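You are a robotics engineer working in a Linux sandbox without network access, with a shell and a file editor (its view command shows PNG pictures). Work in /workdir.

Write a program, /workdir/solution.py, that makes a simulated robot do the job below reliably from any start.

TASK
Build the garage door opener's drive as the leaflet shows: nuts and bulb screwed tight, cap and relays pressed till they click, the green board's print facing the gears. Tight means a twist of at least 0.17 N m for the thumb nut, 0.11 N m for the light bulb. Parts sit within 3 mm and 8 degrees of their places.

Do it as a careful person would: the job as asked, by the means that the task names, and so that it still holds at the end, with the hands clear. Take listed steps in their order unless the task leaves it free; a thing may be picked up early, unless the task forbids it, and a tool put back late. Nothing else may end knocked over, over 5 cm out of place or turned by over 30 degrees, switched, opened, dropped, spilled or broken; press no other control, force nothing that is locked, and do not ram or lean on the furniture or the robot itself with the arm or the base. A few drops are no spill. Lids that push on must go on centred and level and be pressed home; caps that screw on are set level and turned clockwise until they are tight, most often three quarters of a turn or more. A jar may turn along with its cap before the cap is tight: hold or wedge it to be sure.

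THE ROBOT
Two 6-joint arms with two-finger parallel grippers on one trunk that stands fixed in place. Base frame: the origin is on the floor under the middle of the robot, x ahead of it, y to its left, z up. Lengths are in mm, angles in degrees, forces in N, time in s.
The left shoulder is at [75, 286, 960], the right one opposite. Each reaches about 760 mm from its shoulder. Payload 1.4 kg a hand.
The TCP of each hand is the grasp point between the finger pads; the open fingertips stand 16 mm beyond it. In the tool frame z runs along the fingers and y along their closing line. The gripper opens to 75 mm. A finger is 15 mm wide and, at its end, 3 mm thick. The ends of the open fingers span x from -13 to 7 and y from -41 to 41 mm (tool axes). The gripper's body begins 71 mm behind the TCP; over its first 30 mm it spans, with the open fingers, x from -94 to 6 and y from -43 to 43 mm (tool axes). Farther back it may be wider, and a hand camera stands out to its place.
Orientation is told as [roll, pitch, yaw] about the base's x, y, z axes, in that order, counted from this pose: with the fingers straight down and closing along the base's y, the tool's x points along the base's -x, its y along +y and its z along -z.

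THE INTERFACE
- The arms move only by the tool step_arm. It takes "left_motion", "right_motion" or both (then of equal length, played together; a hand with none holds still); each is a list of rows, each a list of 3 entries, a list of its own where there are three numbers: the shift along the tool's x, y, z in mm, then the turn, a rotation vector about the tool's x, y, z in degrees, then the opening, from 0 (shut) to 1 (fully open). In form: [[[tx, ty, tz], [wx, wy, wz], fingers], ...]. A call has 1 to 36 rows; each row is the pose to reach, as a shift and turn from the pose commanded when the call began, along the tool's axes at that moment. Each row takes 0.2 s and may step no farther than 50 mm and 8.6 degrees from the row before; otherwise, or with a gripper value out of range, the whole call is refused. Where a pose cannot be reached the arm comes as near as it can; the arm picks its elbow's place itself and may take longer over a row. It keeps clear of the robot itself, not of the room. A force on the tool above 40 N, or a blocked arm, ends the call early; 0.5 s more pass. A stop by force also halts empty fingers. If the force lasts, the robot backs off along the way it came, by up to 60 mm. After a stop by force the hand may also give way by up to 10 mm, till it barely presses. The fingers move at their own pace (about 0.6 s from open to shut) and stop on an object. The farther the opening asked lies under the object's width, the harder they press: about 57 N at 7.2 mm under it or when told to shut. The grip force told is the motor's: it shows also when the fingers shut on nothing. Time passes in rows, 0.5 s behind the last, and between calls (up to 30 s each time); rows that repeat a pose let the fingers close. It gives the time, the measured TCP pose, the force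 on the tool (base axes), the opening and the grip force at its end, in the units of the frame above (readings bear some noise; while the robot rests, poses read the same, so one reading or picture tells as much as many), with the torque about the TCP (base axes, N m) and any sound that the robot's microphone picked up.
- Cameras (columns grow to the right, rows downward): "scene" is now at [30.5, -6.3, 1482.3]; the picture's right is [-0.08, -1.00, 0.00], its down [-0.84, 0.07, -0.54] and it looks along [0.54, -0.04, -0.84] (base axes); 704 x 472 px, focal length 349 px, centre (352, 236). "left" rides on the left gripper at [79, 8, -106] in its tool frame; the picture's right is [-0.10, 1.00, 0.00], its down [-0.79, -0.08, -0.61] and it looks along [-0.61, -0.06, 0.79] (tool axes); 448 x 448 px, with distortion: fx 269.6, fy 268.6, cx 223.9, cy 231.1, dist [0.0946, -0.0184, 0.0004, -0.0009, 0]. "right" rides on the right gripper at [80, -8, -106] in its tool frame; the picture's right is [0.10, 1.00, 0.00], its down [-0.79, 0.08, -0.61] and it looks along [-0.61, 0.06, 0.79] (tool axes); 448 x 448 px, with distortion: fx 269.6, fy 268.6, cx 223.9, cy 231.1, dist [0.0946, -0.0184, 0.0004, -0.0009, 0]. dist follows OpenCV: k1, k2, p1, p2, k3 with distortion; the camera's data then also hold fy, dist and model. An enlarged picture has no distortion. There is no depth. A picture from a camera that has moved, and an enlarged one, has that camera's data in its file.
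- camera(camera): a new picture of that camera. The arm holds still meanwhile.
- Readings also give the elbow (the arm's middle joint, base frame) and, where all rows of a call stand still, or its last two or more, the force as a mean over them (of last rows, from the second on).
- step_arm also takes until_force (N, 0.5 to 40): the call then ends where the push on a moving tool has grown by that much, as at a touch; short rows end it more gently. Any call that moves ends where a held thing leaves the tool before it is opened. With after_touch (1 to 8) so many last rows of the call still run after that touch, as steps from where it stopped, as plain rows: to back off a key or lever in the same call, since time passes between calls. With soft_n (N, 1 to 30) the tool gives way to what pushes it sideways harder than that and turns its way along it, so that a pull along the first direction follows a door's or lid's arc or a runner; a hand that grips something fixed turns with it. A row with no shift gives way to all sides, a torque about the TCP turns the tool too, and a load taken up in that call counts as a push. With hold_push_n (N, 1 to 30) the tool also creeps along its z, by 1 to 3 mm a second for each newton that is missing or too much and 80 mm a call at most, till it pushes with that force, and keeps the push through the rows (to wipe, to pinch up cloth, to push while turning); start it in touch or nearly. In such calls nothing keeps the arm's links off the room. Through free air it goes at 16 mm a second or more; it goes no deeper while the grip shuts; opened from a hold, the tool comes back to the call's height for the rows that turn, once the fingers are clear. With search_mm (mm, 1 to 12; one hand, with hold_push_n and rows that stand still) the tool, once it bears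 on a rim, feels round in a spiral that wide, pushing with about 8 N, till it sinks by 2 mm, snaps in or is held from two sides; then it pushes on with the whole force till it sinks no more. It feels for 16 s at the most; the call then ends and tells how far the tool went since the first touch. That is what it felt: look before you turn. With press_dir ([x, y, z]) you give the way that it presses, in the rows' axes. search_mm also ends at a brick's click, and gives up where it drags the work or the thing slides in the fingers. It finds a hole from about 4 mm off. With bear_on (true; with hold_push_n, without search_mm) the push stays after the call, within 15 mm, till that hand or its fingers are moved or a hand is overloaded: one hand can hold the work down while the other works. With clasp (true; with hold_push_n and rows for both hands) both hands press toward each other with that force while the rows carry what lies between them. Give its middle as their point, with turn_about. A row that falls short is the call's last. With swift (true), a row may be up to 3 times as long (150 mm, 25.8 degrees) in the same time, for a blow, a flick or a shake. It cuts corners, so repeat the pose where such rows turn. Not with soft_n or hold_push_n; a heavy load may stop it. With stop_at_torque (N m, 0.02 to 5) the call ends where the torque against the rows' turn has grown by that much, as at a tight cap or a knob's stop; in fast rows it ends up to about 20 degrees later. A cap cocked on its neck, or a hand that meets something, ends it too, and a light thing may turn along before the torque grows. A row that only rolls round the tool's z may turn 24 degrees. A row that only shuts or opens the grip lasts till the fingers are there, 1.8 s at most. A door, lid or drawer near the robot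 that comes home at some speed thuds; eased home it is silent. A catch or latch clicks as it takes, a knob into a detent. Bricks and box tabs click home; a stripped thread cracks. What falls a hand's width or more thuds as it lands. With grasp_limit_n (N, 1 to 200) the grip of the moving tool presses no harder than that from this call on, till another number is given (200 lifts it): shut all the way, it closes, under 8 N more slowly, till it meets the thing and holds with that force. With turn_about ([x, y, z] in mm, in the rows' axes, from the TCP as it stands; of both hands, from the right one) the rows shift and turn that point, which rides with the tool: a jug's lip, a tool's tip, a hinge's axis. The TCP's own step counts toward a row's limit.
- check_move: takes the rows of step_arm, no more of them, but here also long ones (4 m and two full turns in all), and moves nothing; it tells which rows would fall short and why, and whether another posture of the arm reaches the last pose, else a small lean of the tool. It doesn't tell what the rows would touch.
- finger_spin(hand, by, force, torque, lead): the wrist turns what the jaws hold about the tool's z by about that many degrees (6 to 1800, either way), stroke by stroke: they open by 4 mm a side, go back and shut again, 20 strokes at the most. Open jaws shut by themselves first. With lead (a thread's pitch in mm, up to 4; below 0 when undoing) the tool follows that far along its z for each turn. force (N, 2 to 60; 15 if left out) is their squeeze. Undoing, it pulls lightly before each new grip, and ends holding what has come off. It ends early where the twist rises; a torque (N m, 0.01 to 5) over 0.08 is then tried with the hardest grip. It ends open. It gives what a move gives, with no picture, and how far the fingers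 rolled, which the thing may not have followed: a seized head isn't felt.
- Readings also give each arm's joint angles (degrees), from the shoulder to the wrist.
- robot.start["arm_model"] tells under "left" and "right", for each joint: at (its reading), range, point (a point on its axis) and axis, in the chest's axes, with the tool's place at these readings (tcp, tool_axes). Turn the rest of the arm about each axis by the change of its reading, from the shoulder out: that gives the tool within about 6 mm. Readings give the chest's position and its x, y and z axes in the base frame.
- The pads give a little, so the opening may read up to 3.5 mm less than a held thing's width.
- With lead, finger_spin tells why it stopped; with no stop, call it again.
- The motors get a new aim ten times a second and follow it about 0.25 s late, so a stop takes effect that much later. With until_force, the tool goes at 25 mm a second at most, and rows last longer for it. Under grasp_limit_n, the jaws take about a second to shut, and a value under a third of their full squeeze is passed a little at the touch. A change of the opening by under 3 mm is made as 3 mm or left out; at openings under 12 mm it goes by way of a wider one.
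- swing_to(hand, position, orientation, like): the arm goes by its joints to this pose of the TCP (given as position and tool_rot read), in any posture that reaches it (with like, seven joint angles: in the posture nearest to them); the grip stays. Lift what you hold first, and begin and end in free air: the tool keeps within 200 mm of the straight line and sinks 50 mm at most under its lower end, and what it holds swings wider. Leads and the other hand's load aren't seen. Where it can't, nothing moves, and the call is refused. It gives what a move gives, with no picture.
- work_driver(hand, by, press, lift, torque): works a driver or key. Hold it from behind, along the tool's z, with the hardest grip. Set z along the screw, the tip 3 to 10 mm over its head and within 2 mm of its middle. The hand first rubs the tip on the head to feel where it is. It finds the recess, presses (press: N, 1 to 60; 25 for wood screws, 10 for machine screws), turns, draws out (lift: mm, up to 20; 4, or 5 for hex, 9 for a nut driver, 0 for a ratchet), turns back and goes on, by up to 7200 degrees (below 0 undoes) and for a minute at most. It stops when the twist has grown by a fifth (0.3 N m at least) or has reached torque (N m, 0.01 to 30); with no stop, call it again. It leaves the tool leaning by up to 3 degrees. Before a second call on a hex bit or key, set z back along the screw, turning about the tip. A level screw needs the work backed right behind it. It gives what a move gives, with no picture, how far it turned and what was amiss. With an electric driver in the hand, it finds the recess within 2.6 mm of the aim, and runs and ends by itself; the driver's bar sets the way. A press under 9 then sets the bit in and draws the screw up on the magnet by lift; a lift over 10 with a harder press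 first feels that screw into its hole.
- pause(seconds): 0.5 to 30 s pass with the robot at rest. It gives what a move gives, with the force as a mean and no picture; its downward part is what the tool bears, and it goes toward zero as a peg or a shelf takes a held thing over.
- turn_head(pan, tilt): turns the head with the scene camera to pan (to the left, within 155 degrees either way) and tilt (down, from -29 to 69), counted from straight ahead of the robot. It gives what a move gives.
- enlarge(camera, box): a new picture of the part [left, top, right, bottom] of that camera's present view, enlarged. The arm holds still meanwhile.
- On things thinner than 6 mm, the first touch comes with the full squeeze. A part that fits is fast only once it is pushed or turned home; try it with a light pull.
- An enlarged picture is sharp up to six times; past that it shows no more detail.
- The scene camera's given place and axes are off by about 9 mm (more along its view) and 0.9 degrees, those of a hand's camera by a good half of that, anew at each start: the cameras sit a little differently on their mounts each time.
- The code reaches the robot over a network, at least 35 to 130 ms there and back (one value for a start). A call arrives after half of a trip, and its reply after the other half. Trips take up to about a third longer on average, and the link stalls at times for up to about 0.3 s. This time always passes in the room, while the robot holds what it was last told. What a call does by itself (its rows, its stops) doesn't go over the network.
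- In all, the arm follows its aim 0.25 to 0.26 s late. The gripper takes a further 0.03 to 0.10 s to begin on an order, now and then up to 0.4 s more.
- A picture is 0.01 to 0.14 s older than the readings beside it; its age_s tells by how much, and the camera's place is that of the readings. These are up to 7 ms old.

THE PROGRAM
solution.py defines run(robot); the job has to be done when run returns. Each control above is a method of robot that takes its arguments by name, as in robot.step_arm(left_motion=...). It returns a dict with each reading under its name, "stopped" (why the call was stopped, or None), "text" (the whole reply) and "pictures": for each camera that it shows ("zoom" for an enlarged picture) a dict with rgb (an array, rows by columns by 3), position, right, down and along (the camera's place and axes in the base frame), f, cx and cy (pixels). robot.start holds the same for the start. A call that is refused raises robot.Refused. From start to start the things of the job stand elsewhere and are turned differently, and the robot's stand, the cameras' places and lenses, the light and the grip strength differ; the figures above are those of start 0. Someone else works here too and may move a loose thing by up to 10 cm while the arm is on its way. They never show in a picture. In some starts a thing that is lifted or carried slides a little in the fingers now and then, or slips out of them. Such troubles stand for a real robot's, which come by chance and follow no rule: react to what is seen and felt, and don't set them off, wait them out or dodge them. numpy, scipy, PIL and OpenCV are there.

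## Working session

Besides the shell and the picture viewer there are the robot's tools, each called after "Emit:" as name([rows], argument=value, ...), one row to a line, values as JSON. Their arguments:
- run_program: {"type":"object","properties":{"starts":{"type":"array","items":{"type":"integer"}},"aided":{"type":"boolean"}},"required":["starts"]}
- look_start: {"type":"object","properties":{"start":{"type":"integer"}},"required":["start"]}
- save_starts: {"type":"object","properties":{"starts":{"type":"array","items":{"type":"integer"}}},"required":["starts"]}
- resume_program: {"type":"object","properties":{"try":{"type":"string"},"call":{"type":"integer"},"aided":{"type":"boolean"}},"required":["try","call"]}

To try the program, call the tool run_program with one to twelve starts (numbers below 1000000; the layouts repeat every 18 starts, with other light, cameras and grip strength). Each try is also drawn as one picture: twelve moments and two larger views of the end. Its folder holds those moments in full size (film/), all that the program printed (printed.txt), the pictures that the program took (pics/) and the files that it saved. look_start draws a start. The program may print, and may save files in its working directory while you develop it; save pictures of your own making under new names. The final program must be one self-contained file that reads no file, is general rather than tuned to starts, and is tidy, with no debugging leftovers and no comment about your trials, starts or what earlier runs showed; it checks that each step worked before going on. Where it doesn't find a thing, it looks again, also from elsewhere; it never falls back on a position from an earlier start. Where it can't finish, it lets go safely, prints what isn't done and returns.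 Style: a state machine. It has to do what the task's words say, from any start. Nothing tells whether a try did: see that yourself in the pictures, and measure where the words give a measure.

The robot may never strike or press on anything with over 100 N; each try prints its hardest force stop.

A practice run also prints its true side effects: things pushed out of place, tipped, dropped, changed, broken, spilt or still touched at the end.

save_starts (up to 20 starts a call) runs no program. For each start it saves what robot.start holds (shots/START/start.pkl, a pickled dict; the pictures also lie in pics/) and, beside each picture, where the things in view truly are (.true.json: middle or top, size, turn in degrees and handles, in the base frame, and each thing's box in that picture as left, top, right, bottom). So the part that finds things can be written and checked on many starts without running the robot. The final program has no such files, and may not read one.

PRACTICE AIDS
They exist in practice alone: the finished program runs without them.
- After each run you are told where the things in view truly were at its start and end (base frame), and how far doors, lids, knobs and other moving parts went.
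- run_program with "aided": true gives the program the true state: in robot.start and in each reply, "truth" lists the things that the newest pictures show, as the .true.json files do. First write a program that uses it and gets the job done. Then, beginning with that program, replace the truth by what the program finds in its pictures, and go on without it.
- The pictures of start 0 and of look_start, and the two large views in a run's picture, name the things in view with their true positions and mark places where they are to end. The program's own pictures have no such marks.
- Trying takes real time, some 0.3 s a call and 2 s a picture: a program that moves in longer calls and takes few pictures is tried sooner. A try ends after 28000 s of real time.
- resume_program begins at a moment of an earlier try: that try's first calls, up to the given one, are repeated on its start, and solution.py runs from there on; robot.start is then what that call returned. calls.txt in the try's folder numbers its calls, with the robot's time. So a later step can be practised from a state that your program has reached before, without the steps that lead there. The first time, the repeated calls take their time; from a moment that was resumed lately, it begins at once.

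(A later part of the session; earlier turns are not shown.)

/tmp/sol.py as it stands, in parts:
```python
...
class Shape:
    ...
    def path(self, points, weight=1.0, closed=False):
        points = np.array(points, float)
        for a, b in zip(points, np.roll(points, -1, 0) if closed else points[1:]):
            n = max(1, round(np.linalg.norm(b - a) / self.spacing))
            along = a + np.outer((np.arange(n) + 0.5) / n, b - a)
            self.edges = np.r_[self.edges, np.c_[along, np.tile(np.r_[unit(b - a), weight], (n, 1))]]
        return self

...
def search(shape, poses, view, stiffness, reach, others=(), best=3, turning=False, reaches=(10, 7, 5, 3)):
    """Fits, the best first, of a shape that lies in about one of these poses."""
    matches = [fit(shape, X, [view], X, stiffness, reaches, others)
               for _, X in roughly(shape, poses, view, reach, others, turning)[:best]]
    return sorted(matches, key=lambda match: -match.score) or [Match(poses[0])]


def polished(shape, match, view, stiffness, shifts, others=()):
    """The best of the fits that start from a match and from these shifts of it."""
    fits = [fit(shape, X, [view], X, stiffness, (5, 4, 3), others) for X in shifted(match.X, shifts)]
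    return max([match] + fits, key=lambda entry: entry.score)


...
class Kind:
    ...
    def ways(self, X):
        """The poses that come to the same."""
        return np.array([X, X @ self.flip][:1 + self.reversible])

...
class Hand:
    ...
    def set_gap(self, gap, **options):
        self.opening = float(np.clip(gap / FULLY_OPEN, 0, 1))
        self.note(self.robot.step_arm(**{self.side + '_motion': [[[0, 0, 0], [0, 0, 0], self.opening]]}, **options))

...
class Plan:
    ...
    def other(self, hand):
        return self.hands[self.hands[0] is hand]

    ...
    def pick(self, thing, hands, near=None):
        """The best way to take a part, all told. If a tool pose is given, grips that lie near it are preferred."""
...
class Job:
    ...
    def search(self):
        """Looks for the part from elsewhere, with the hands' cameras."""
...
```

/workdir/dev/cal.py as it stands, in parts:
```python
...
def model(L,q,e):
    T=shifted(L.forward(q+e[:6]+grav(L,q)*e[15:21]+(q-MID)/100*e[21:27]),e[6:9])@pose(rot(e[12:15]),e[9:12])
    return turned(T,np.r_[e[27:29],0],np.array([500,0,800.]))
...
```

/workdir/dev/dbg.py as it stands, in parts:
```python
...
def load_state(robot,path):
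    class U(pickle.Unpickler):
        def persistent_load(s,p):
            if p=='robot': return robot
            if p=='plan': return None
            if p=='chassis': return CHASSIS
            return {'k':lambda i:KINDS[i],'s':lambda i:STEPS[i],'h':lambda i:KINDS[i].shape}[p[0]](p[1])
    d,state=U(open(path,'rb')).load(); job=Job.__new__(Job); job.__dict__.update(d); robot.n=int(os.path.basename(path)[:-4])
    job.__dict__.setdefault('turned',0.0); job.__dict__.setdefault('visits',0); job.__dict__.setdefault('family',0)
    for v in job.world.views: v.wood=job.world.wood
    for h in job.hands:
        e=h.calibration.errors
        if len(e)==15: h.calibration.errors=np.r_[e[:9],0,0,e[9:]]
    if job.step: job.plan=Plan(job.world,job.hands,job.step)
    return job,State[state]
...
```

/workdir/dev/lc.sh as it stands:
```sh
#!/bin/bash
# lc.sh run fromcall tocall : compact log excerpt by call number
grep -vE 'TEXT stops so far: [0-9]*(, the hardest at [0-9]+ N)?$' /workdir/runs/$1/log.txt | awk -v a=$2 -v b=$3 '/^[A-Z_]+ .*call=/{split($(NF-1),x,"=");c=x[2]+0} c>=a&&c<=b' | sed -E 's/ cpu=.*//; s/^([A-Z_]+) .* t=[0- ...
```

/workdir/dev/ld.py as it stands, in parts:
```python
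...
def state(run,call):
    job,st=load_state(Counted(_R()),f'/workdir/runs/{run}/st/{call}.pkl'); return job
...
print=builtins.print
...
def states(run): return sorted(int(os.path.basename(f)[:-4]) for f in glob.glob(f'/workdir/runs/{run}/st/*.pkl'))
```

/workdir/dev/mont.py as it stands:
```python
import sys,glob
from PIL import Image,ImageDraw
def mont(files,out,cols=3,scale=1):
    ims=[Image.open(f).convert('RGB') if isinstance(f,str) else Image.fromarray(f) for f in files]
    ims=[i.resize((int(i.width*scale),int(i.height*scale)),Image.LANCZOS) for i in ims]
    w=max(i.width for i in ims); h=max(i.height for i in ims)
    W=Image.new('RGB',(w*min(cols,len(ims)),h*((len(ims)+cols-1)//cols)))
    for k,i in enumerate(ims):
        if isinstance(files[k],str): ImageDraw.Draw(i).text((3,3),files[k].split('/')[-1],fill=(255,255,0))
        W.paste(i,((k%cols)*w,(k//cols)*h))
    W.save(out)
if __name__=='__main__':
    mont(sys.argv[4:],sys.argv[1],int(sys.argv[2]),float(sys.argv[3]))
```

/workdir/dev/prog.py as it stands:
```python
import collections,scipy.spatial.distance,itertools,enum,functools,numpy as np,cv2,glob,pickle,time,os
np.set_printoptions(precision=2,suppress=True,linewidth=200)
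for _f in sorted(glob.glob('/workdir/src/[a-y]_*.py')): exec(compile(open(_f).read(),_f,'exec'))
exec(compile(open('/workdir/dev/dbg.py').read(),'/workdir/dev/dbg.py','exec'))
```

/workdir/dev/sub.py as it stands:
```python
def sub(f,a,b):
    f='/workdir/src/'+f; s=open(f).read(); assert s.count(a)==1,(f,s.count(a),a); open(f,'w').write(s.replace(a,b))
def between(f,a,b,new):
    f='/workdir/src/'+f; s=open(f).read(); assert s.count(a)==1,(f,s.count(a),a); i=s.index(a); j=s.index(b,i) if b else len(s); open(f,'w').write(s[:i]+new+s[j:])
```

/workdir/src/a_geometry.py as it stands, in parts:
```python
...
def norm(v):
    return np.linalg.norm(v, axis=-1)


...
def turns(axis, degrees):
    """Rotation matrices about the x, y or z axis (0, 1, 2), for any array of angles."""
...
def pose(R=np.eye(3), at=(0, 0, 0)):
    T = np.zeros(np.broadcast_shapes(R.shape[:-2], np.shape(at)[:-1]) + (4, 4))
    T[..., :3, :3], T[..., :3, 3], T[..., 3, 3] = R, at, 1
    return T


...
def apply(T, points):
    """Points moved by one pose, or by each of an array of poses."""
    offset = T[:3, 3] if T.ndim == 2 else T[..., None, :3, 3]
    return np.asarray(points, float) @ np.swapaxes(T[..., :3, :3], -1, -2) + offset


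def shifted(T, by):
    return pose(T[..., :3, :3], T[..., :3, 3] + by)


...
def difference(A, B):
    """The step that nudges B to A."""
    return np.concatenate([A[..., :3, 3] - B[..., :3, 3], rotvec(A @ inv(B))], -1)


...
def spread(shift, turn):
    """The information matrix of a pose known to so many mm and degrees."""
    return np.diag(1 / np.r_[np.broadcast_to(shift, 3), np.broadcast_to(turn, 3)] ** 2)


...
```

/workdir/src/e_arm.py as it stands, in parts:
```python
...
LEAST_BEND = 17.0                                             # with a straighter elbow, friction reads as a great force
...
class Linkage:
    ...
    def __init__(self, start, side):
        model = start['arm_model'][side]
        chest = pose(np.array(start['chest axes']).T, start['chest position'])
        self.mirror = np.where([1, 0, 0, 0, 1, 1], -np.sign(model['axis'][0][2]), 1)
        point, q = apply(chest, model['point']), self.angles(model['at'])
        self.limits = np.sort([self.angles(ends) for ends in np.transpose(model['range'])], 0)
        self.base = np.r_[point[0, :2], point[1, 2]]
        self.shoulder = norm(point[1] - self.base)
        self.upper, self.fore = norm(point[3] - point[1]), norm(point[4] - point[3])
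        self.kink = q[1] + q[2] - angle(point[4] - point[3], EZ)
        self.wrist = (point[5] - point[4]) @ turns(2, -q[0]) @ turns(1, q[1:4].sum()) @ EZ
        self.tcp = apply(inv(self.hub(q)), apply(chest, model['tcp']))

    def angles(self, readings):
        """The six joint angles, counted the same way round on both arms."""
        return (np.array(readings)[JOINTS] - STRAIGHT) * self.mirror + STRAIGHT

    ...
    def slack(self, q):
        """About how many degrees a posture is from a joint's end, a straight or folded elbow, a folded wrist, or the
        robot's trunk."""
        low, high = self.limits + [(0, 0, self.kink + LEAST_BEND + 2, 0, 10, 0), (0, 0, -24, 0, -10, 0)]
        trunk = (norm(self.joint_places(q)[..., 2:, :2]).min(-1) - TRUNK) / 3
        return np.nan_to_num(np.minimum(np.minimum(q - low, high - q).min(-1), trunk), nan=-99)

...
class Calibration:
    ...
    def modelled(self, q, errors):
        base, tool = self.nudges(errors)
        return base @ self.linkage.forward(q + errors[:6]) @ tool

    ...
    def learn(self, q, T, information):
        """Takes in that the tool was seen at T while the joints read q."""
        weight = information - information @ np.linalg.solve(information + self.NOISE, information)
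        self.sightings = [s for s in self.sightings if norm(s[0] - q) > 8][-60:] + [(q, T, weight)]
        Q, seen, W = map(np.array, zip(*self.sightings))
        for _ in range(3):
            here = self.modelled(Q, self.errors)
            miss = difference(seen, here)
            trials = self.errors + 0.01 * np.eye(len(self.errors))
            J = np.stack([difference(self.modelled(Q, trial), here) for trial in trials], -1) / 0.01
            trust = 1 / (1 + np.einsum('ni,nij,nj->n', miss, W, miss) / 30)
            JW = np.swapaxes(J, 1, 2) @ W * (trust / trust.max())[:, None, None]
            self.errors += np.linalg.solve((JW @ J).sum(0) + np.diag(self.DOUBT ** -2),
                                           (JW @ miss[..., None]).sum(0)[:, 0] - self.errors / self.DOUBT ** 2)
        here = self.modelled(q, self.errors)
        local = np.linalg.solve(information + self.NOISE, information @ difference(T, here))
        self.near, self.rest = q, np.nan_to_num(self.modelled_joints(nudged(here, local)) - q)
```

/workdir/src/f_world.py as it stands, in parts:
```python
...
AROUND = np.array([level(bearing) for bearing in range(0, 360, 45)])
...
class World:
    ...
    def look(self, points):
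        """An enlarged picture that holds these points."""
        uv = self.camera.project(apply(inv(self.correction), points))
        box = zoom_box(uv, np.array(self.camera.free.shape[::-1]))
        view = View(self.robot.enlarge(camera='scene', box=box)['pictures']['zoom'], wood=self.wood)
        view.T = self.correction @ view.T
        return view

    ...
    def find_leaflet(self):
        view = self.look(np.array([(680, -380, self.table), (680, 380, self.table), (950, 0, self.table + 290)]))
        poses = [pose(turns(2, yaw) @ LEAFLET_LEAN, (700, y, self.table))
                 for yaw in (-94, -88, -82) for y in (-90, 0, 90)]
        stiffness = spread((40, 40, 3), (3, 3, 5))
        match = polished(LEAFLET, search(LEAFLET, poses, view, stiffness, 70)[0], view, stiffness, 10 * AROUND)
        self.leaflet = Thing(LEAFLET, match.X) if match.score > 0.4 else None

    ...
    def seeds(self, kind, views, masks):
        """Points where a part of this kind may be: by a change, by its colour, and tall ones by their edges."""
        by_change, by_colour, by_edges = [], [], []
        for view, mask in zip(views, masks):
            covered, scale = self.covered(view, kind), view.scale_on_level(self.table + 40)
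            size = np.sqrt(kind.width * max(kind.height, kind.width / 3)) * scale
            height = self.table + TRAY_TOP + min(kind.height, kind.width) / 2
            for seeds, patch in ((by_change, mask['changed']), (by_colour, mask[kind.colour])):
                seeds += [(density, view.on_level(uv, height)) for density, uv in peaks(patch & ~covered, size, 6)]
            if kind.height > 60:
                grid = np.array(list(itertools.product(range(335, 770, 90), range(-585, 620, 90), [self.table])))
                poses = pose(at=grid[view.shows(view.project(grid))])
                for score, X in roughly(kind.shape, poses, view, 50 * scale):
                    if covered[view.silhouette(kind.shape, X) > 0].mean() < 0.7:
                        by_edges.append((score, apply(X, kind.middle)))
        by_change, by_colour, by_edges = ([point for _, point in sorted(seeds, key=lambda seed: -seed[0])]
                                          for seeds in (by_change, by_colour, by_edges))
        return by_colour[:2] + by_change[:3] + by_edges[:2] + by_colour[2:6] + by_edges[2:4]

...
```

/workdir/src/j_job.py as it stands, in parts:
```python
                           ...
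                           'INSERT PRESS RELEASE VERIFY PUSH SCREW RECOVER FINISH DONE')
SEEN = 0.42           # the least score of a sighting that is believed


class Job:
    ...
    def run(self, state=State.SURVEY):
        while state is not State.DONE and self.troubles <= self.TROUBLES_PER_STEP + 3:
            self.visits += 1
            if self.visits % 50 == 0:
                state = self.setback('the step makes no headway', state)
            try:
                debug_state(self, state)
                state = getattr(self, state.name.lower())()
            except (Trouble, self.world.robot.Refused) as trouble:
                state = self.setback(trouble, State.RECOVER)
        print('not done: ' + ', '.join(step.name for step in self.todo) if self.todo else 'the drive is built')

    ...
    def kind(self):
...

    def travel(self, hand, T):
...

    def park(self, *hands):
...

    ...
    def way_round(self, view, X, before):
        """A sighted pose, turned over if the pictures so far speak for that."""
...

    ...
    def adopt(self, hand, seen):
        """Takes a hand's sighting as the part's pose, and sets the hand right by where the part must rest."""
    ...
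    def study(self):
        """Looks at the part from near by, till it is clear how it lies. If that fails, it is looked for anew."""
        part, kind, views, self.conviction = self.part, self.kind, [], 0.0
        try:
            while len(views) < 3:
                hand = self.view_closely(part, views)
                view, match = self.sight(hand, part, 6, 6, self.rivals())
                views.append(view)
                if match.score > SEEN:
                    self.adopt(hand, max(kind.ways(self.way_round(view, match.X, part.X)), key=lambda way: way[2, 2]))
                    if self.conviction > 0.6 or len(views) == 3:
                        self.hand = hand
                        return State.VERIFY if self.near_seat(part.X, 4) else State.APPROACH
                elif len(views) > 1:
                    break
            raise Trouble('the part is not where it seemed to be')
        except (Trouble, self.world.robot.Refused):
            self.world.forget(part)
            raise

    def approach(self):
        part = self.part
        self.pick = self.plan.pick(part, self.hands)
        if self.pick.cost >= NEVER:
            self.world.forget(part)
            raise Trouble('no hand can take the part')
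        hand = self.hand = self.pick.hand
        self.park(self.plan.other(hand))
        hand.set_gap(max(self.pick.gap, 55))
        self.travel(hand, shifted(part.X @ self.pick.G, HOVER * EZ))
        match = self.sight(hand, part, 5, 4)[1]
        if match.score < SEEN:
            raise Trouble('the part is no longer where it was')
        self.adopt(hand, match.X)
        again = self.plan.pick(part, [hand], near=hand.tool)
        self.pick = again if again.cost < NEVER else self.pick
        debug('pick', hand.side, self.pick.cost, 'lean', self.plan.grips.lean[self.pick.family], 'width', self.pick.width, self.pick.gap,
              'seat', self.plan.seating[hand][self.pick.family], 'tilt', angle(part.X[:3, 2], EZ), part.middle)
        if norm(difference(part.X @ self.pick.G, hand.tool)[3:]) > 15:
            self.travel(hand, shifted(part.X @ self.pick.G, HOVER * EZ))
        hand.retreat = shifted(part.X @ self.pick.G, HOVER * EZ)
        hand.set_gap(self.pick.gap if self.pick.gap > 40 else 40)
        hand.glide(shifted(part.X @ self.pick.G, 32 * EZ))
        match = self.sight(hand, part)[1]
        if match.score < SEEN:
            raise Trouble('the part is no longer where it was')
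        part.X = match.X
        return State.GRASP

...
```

```bash
cd /workdir/dev; export OMP_NUM_THREADS=1; python - <<'E'
from sub import *
sub('f_world.py',"""        view = self.look(np.array([(680, -380, self.table), (680, 380, self.table), (950, 0, self.table + 290)]))
        poses = [pose(turns(2, yaw) @ LEAFLET_LEAN, (700, y, self.table))
                 for yaw in (-94, -88, -82) for y in (-90, 0, 90)]
        stiffness = spread((40, 40, 3), (3, 3, 5))
        match = polished(LEAFLET, search(LEAFLET, poses, view, stiffness, 70)[0], view, stiffness, 10 * AROUND)
""","""        view = self.look(np.array([(660, -490, self.table), (660, 490, self.table), (950, 0, self.table + 290)]))
        poses = [pose(turns(2, yaw) @ LEAFLET_LEAN, (730, y, self.table))
                 for yaw in (-96, -92, -88, -84, -80) for y in range(-200, 201, 80)]
        stiffness = spread((40, 40, 3), (3, 3, 5))
        match = search(LEAFLET, poses, view, stiffness, 45, best=6)[0]
        match = polished(LEAFLET, match, view, stiffness, 10 * AROUND)
""")
sub('f_world.py',"by_colour[2:6] + by_edges[2:4]","by_colour[2:] + by_edges[2:4]")
E
cat > /tmp/a.py <<'E'
from ld import *
import pickle
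class F:
    def __init__(s,run):
        fs=sorted(glob.glob(f'/workdir/runs/{run}/pics/*.png'),key=lambda p:int(os.path.basename(p).split('_')[0]))
        fs=[f for f in fs if ('scene' in f or 'zoom' in f) and '000_' not in f][:10]
        P=[]
        for f in fs:
            p=json.load(open(f[:-4]+'.json')); p['rgb']=np.array(Image.open(f).convert('RGB')); P.append(p)
        s.base=[p for p in P if p['rgb'].shape[1]==704 and p['cx']==352 and p['cy']==236][0]
        s.P=sorted([p for p in P if p['rgb'].shape[1]==704],key=lambda p:p['f'])
    def enlarge(s,camera,box):
        k=704/(box[2]-box[0]); f=s.base['f']*k; c=(np.array([352,236])-box[:2])*k; out=np.zeros((472,704,3),np.uint8)
        for p in s.P:
            a=f/p['f']; im=p['rgb'] if a>.8 else cv2.GaussianBlur(p['rgb'],(0,0),.35/a)
            M=np.array([[a,0,c[0]-.5-a*(p['cx']-.5)],[0,a,c[1]-.5-a*(p['cy']-.5)]])
            m=cv2.warpAffine(np.ones((472,704),np.uint8),M,(704,472),flags=cv2.INTER_NEAREST); m=cv2.erode(m,np.ones((5,5)))>0
            out[m]=cv2.warpAffine(im,M,(704,472),flags=cv2.INTER_CUBIC,borderMode=cv2.BORDER_REPLICATE)[m]
        return {'pictures':{'zoom':{**s.base,'rgb':out,'f':f,'cx':c[0],'cy':c[1]}}}
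np.set_printoptions(precision=0,suppress=True,linewidth=200)
for r in sorted(glob.glob('/workdir/runs/02[123]_*'),key=lambda r:int(r.split('start')[1])%18):
    r=os.path.basename(r); s=states(r)
    if not s or not os.path.exists(f'/workdir/runs/{r}/pics'): continue
    job=state(r,s[0]); w=job.world; w.robot=F(r); old=w.leaflet.X
    t=time.time(); w.find_leaflet(); print(r,difference(w.leaflet.X,old), w.leaflet.X[:3,3], round(time.time()-t,1))
E
PYTHONPATH=$PYTHONPATH:. python /tmp/a.py
cd ../runs; cat > /tmp/b.py <<'E'
import glob,re,numpy as np
for f in sorted(glob.glob('/workdir/runs/02[123]_*/log.txt')):
    st=None;n=0
    for l in open(f):
        if re.match('[A-Z_]+ ',l): st=l.split()[0]; n=0; head=l
        m=re.search(r'#(\d+) sight . ([\d.]+) (\d+) \[(.*)\] turn ([\d.]+)',l)
        if m and st=='STUDY':
            n+=1; d=np.array(m[4].split(),float)
            if np.linalg.norm(d)>(7 if n>1 else 12) and float(m[2])>.42 and '68' not in f: print(f[14:25],head[6:28],n,m[1],m[2],m[3],d,m[5])
E
python /tmp/b.py
```

```text
021_start36 [ 1.  0. -1.  0. -0.  0.] [710. -20. 745.] 0.5
023_start54 [ 1.  0. -1.  0. -0.  0.] [685. -48. 749.] 0.5
022_start55 [-22.  -6.  13.  -0.   1.  -0.] [670.  91. 743.] 0.5
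023_start56 [ 1.  1. -1.  1.  2.  1.] [ 754. -165.  744.] 0.5
021_start38 [ 2.  0. -1.  1. -1.  1.] [ 734. -157.  741.] 0.4
023_start57 [-24.  -6.  14.  -0.   2.   0.] [749.  38. 735.] 0.5
021_start39 [ 1. -2. -0. -0.  3. -0.] [722.  65. 738.] 0.5
023_start58 [ 1. -2. -0. -0.  2.  0.] [710.  40. 737.] 0.4
021_start40 [ 1.  0. -0.  0. -0.  0.] [702.  40. 742.] 0.4
023_start59 [ 1.  0. -0.  0. -0.  0.] [ 738. -115.  733.] 0.4
021_start41 [ 0.  0. -0.  0. -0.  0.] [ 747. -112.  739.] 0.5
023_start60 [-25.  -4.  14.   1.   1.   1.] [761. -65. 711.] 0.4
021_start42 [-25.  -4.  14.   1.   2.   1.] [760. -65. 746.] 0.5
021_start43 [-25.  -4.  14.   0.   2.   1.] [745. -64. 738.] 0.5
023_start61 [-25.  -3.  14.   1.   1.   1.] [ 736. -104.  736.] 0.5
021_start44 [-0.  0.  0.  0.  0. -0.] [735. -85. 729.] 0.5
023_start62 [-0.  0.  0.  0. -0.  0.] [735. -87. 733.] 0.6
021_start45 [-25.  -7.  15.  -0.   2.  -1.] [752. 126. 730.] 0.5
022_start63 [ 1. -0. -1. -0. -1. -0.] [713. 128. 732.] 0.5
023_start81 [ 2.  0. -2. -1. -3. -1.] [715. 145. 737.] 0.5
022_start46 [ 0. -0. -0. -0. -0. -0.] [694. 100. 721.] 0.5
023_start64 [ 1. -0. -0. -0. -0. -0.] [695.  93. 752.] 0.5
022_start47 [-25.  -2.  14.   1.   1.   1.] [ 756. -130.  742.] 0.5
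022_start48 [ 1.  0. -1.  0. -0.  0.] [706.   9. 731.] 0.5
023_start66 [-24.  -5.  14.   0.   2.   0.] [722. -25. 749.] 0.5
022_start49 [-25.  -6.  14.   0.   2.   1.] [757.  20. 766.] 0.5
023_start68 [-2. 94. -1. -1. -1. -1.] [729. 193. 746.] 0.5
022_start50 [ 2. -1. -1. -1.  1. -1.] [735. 166. 726.] 0.5
022_start51 [ 0.  0. -0. -0.  0. -0.] [ 724. -125.  754.] 0.5
022_start52 [ 1. -0. -1.  0. -0.  0.] [677.  30. 740.] 0.5
022_start53 [ 1. -0. -1. -0. -0. -0.] [693.  74. 755.] 0.5
021_start38 drive gear t=270 call= 1 39 0.65 346 [25.2  6.7 -0. ] 0.30
021_start38 cap t=1417 call=811 cp 1 163 0.83 145 [  7.8  -2.7 -13.1] 0.10
021_start38 capacitor t=1582 call= 1 189 0.58 217 [ 12.8  -1.7 -11.7] 0.70
021_start40 capacitor t=1489 call= 1 174 0.73 219 [  8.6  -1.9 -11. ] 0.20
021_start42 upper bushing t=683 ca 2 117 0.47 168 [  4.6  -3.3 -13.9] 126.20
021_start42 upper bushing t=683 ca 3 118 0.46 145 [13.9  7.4  2. ] 125.20
021_start42 upper bushing t=1088 c 1 151 0.49 182 [  7.    2.9 -17.7] 142.70
021_start42 upper bushing t=1088 c 2 152 0.43 162 [  6.5   6.6 -12.1] 39.30
021_start42 upper bushing t=1088 c 3 154 0.44 144 [3.2 7.8 9.8] 52.50
021_start45 lower bushing t=70 cal 1 12 0.48 250 [8.6 9.4 9.5] 42.00
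021_start45 lower bushing t=88 cal 1 14 0.44 238 [-10.7  -9.3   1.7] 79.80
021_start45 lower bushing t=88 cal 2 15 0.59 212 [-13.7  -6.   -3.7] 133.80
021_start45 lower bushing t=88 cal 3 16 0.55 248 [ 2.5 -1.2 -7.2] 64.90
021_start45 lower bushing t=137 ca 1 18 0.50 249 [11.1 10.9  3.4] 43.20
021_start45 lower bushing t=193 ca 1 24 0.49 249 [ 9.7 10.4  5.4] 42.70
021_start45 lower bushing t=193 ca 2 25 0.53 245 [0.2 8.7 4.7] 36.30
021_start45 lower bushing t=193 ca 3 26 0.57 225 [ 15.   -7.6 -23.2] 44.70
021_start45 lower bushing t=217 ca 1 27 0.49 249 [ 9.9 10.8  3.8] 43.30
021_start45 lower bushing t=237 ca 1 29 0.49 249 [ 9.6 10.8  3.4] 43.20
021_start45 lower bushing t=256 ca 2 32 0.46 248 [ 6.4 11.3 -9.5] 44.80
022_start46 lower bushing t=73 cal 1 9 0.85 208 [ 7.   8.5 -9.1] 0.40
022_start47 capacitor t=1679 call= 1 213 0.57 219 [  8.9  -3.1 -10.6] 0.30
022_start49 second thumb nut t=951 2 109 0.52 164 [ 2.8 -0.4 15.1] 5.80
022_start49 second thumb nut t=981 2 113 0.53 164 [ 3.4 -0.6 14.5] 5.90
022_start52 capacitor t=1636 call= 1 198 0.67 219 [  8.   -5.1 -11.1] 0.10
022_start63 second thumb nut t=941 1 107 0.55 155 [13.3 -4.2 20.8] 22.20
022_start63 second thumb nut t=983 2 112 0.57 76 [ 1.8 14.   8.2] 95.70
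022_start63 second thumb nut t=102 1 114 0.63 61 [-1.6 14.3  8.2] 95.50
022_start63 second thumb nut t=102 2 115 0.54 114 [-12.2   9.   15.2] 23.60
022_start63 second thumb nut t=102 3 116 0.68 80 [-5.  -3.8 -4.3] 34.60
022_start63 second thumb nut t=111 1 121 0.57 71 [-8.  10.9 11.6] 94.50
022_start63 second thumb nut t=111 3 123 0.54 16 [ 18.7   5.2 -18.1] 68.80
023_start56 cap t=1333 call=721 cp 1 136 0.82 145 [  8.8  -1.9 -13. ] 0.30
023_start56 capacitor t=1502 call= 1 162 0.53 217 [  9.3  -2.9 -11.5] 0.20
023_start57 second relay t=1555 ca 1 181 0.43 204 [ 18.7  -5.6 -10.9] 6.20
023_start57 second relay t=1574 ca 1 182 0.43 204 [ 18.5  -5.  -10.5] 6.40
023_start57 second relay t=1588 ca 1 183 0.45 204 [ 19.6  -5.9 -11.1] 6.50
023_start57 second relay t=1588 ca 2 184 0.81 191 [-21.3   6.3   9.5] 171.10
023_start58 capacitor t=1482 call= 1 158 0.65 219 [  7.4  -1.6 -11.8] 0.10
023_start64 lower bushing t=72 cal 1 9 0.85 207 [ 8.8  9.  -7.2] 0.80
```

```bash
cd /workdir/dev; export OMP_NUM_THREADS=1; python - <<'E'
from sub import *
sub('j_job.py',"""                views.append(view)
                if match.score > SEEN:
                    self.adopt(hand, max(kind.ways(self.way_round(view, match.X, part.X)), key=lambda way: way[2, 2]))
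                    if self.conviction > 0.6 or len(views) == 3:
""","""                views.append(view)
                if match.score > SEEN:
                    sure = match.score > PLAIN or norm(apply(match.X, kind.middle) - part.middle) < 7
                    self.adopt(hand, max(kind.ways(self.way_round(view, match.X, part.X)), key=lambda way: way[2, 2]))
                    if sure and (self.conviction > 0.6 or len(views) == 3):
""")
sub('j_job.py',"""SEEN = 0.42           # the least score of a sighting that is believed
""","""SEEN = 0.42           # the least score of a sighting that is believed
PLAIN = 0.75          # the score of a sighting that is believed even where the part was not expected
""")
sub('j_job.py',"self.visits % 50 == 0","self.visits % 70 == 0")
sub('j_job.py',"""        hand = self.hand = self.pick.hand
        self.park(self.plan.other(hand))
        hand.set_gap(max(self.pick.gap, 55))
        self.travel(hand, shifted(part.X @ self.pick.G, HOVER * EZ))
""","""        hand = self.hand = self.pick.hand
        self.park(self.plan.other(hand))
        hand.set_gap(max(self.pick.gap, 55))
        self.travel(hand, shifted(part.X @ self.pick.G, HOVER * EZ))
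""")
sub('e_arm.py',"""        self.limits = np.sort([self.angles(ends) for ends in np.transpose(model['range'])], 0)
""","""        self.limits = np.sort([self.angles(ends) for ends in np.transpose(model['range'])], 0)
        self.offsets = np.zeros(6)
""")
sub('e_arm.py',"""        robot's trunk.\"\"\"
        low, high = self.limits + [(0, 0, self.kink + LEAST_BEND + 2, 0, 10, 0), (0, 0, -24, 0, -10, 0)]
""","""        robot's trunk. A joint whose reading is off meets one of its ends that much earlier.\"\"\"
        low, high = self.limits + [(0, 0, self.kink + LEAST_BEND + 2, 0, 10, 0), (0, 0, -24, 0, -10, 0)]
        low, high = low - np.minimum(self.offsets, 0), high - np.maximum(self.offsets, 0)
""")
sub('e_arm.py',"""        here = self.modelled(q, self.errors)
        local =""","""        self.linkage.offsets[3:] = 1.2 * self.errors[3:6]
        here = self.modelled(q, self.errors)
        local =""")
sub('../dev/dbg.py',"""        e=h.calibration.errors
""","""        e=h.calibration.errors; h.linkage.__dict__.setdefault('offsets',np.zeros(6))
""")
E
cd ../runs; a=$(grep -m1 "LOCATE second relay" 023_start57/log.txt | sed -E 's/.*call=([0-9]+).*/\1/'); ../dev/lc.sh 023_start57 $a $((a+140)) | cut -c1-330;  D=023_start57/dbg; python ../dev/mont.py /tmp/m.png 4 0.7 $D/181.jpg $D/183.jpg $D/184.jpg $D/185.jpg $D/186.jpg $D/187.jpg $D/188.jpg $D/189.jpg
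```

```text
NEXT@934 
LOCATE@934 | gone relay 0.45 | chassis 0.75 637.30 [-0.11 0.08 -0.00 0.00 -0.00 0.04] | found relay [0.77 0.23 0.23 0.37 0.00] [509.7 -177.6 751.8] 
STUDY@940 | #181 sight r 0.43 204 [18.7 -5.6 -10.9] turn 6.20 | label [0.2 0.6 1.1 1.5] [0.20 0.73] | mark -0.61 -0.80 
APPROACH@943 | !! second relay: no hand can take the part 
RECOVER@943 
LOCATE@943 | chassis 0.75 637.30 [-0.12 0.10 -0.00 0.00 -0.00 0.05] | found relay [0.77 0.23 0.24 0.34 0.00] [509.8 -177.6 751.7] 
STUDY@949 | #182 sight r 0.43 204 [18.5 -5.0 -10.5] turn 6.40 | label [0.2 0.5 1.3 1.7] [0.22 0.64] | mark -0.60 -0.69 
APPROACH@952 | !! second relay: no hand can take the part 
RECOVER@952 
LOCATE@952 | chassis 0.76 637.30 [-0.12 0.09 -0.00 0.00 -0.00 0.05] | found relay [0.77 0.24 0.23 0.37 0.00] [509.5 -177.5 752.1] 
STUDY@958 | #183 sight r 0.45 204 [19.6 -5.9 -11.1] turn 6.50 | label [0.2 0.6 1.7 1.8] [0.21 0.75] | mark -0.61 -0.26 | #184 sight r 0.81 191 [-21.3 6.3 9.5] turn 171.10 | label [0.36 0.36 0.56 0.73] [0.36 0.54] | mark 0.65 -0.80 
APPROACH@964 | #185 sight r 0.81 187 [0.29 -0.24 0.09] turn 0.40 | pick right 30.20 lean 100 width 20 26 seat 1031.50 tilt 89.96 [517.0 -189.2 750.0] | #186 sight r 0.83 170 [-0.35 0.22 -0.43] turn 0.00 
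GRASP@970 | reached [0.84 0.08 0.24] | !! second relay: the fingers did not close on the part 
RECOVER@975 
LOCATE@977 | gone relay 1.00 | chassis 0.75 637.30 [-0.12 0.09 -0.00 0.00 -0.00 0.04] | found relay [1.3 0.0] [547.1 -188.2 744.3] 
STUDY@982 | #187 sight r 0.85 191 [-1.6 1.5 -1.1] turn 0.10 | label [0.5 1.0 1.0 1.4] [0.74 0.81] | mark 0.70 -0.80 
APPROACH@985 | #188 sight r 0.82 205 [-0.2 -1.8 0.9] turn 0.50 | pick right 31.43 lean 90 width 26 40 seat 1030.00 tilt 90.27 [535.7 -177.1 744.4] | #189 sight r 0.73 206 [0.24 -0.67 0.02] turn 0.20 
GRASP@991 | reached [0.04 -0.51 0.08] | closed 25.10 26 [-0.23 -0.48 0.38] 
INSPECT@997 | #190 sight r 0.69 172 [-0.10 -0.26 -0.51] turn 0.20 | label [0.25 0.51 0.60 0.67] [0.19 0.54] | mark -0.55 -0.80 | seat cost 1006.62 0.00 held [22.6 -0.3 9.1] [-1.00 0.00 0.00] 
HANDOVER@998 | #191 sight r 0.72 172 [-0.02 0.01 0.01] turn 0.10 | label [0.26 0.44 0.53 0.91] [0.20 0.40] | mark -0.55 -0.80 | #192 sight l 0.67 175 [-0.6 -1.2 -2.4] turn 2.90 | #193 sight l 0.58 155 [-0.22 -0.44 0.11] turn 2.20 | reached [-1.5 -0.2 0.7] | closed 18.90 20 [-1.9 -0.5 0.7] 
INSPECT@1015 | #194 sight l 0.69 155 [0.64 0.47 0.43] turn 2.60 | label [0.51 0.56 0.69 0.82] [0.51 0.75] | mark -0.99 -0.80 | seat cost 1020.35 0.00 held [3.7 0.1 1.4] [-0.38 -0.01 0.93] 
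HANDOVER@1016 | #195 sight l 0.72 156 [-0.04 0.16 -0.04] turn 0.10 | label [0.8 0.9 0.9 1.1] [0.50 0.97] | mark -0.99 -0.80 | #196 sight r 0.78 169 [-0.9 -0.0 1.9] turn 1.00 | #197 sight r 0.76 171 [-0.21 -0.50 -0.39] turn 0.40 | reached [-0.45 0.45 -0.21] | closed 25.10 26 [-0.57 0.02 0.04] 
INSPECT@1031 | #198 sight r 0.70 170 [0.04 0.42 -0.63] turn 0.30 | label [4.5 10.8 16.0 38.3] [0.3 1.3] | mark 0.38 1.00 | seat cost 0.99 0.00 held [13.0 -0.3 28.6] [-0.57 0.00 -0.82] 
CARRY@1032 | #199 bearings r 0.71 272 [-0.23 -0.40 0.16] | #200 sight r 0.76 170 [0.01 -0.03 0.01] turn 0.10 | label [2.5 9.1 11.3 29.7] [0.2 1.3] | mark 0.38 1.00 
INSERT@1035 | #201 bearings r 0.74 209 [-0.2 -1.1 0.6] | aligned [-0.3 -0.3 9.9] | lowered 0 [-0.7 1.7 5.9] | lowered 1 [0.6 0.9 5.4] | lowered 2 [-0.1 0.6 5.7] | lowered 3 [-0.8 0.5 5.2] | #202 sight r 0.78 179 [0.11 -0.10 0.05] turn 0.20 | label [2.5 9.3 12.4 32.0] [0.19 0.77] | mark 0.38 1.00 | #203 bearings r 0.70 196 [0.4 1
PRESS@1071 | press 7 [-0.45 -0.21 -0.14]  [-0.3, 0.1, 6.0] | press 12 [-0.7 -0.9 -1.2]  [0.6, -0.9, 11.3] | TEXT heard: snap | press 17 [-0.9 -1.1 -3.3] heard: snap [2.7, -1.4, 17.2] 
RELEASE@1074 
```

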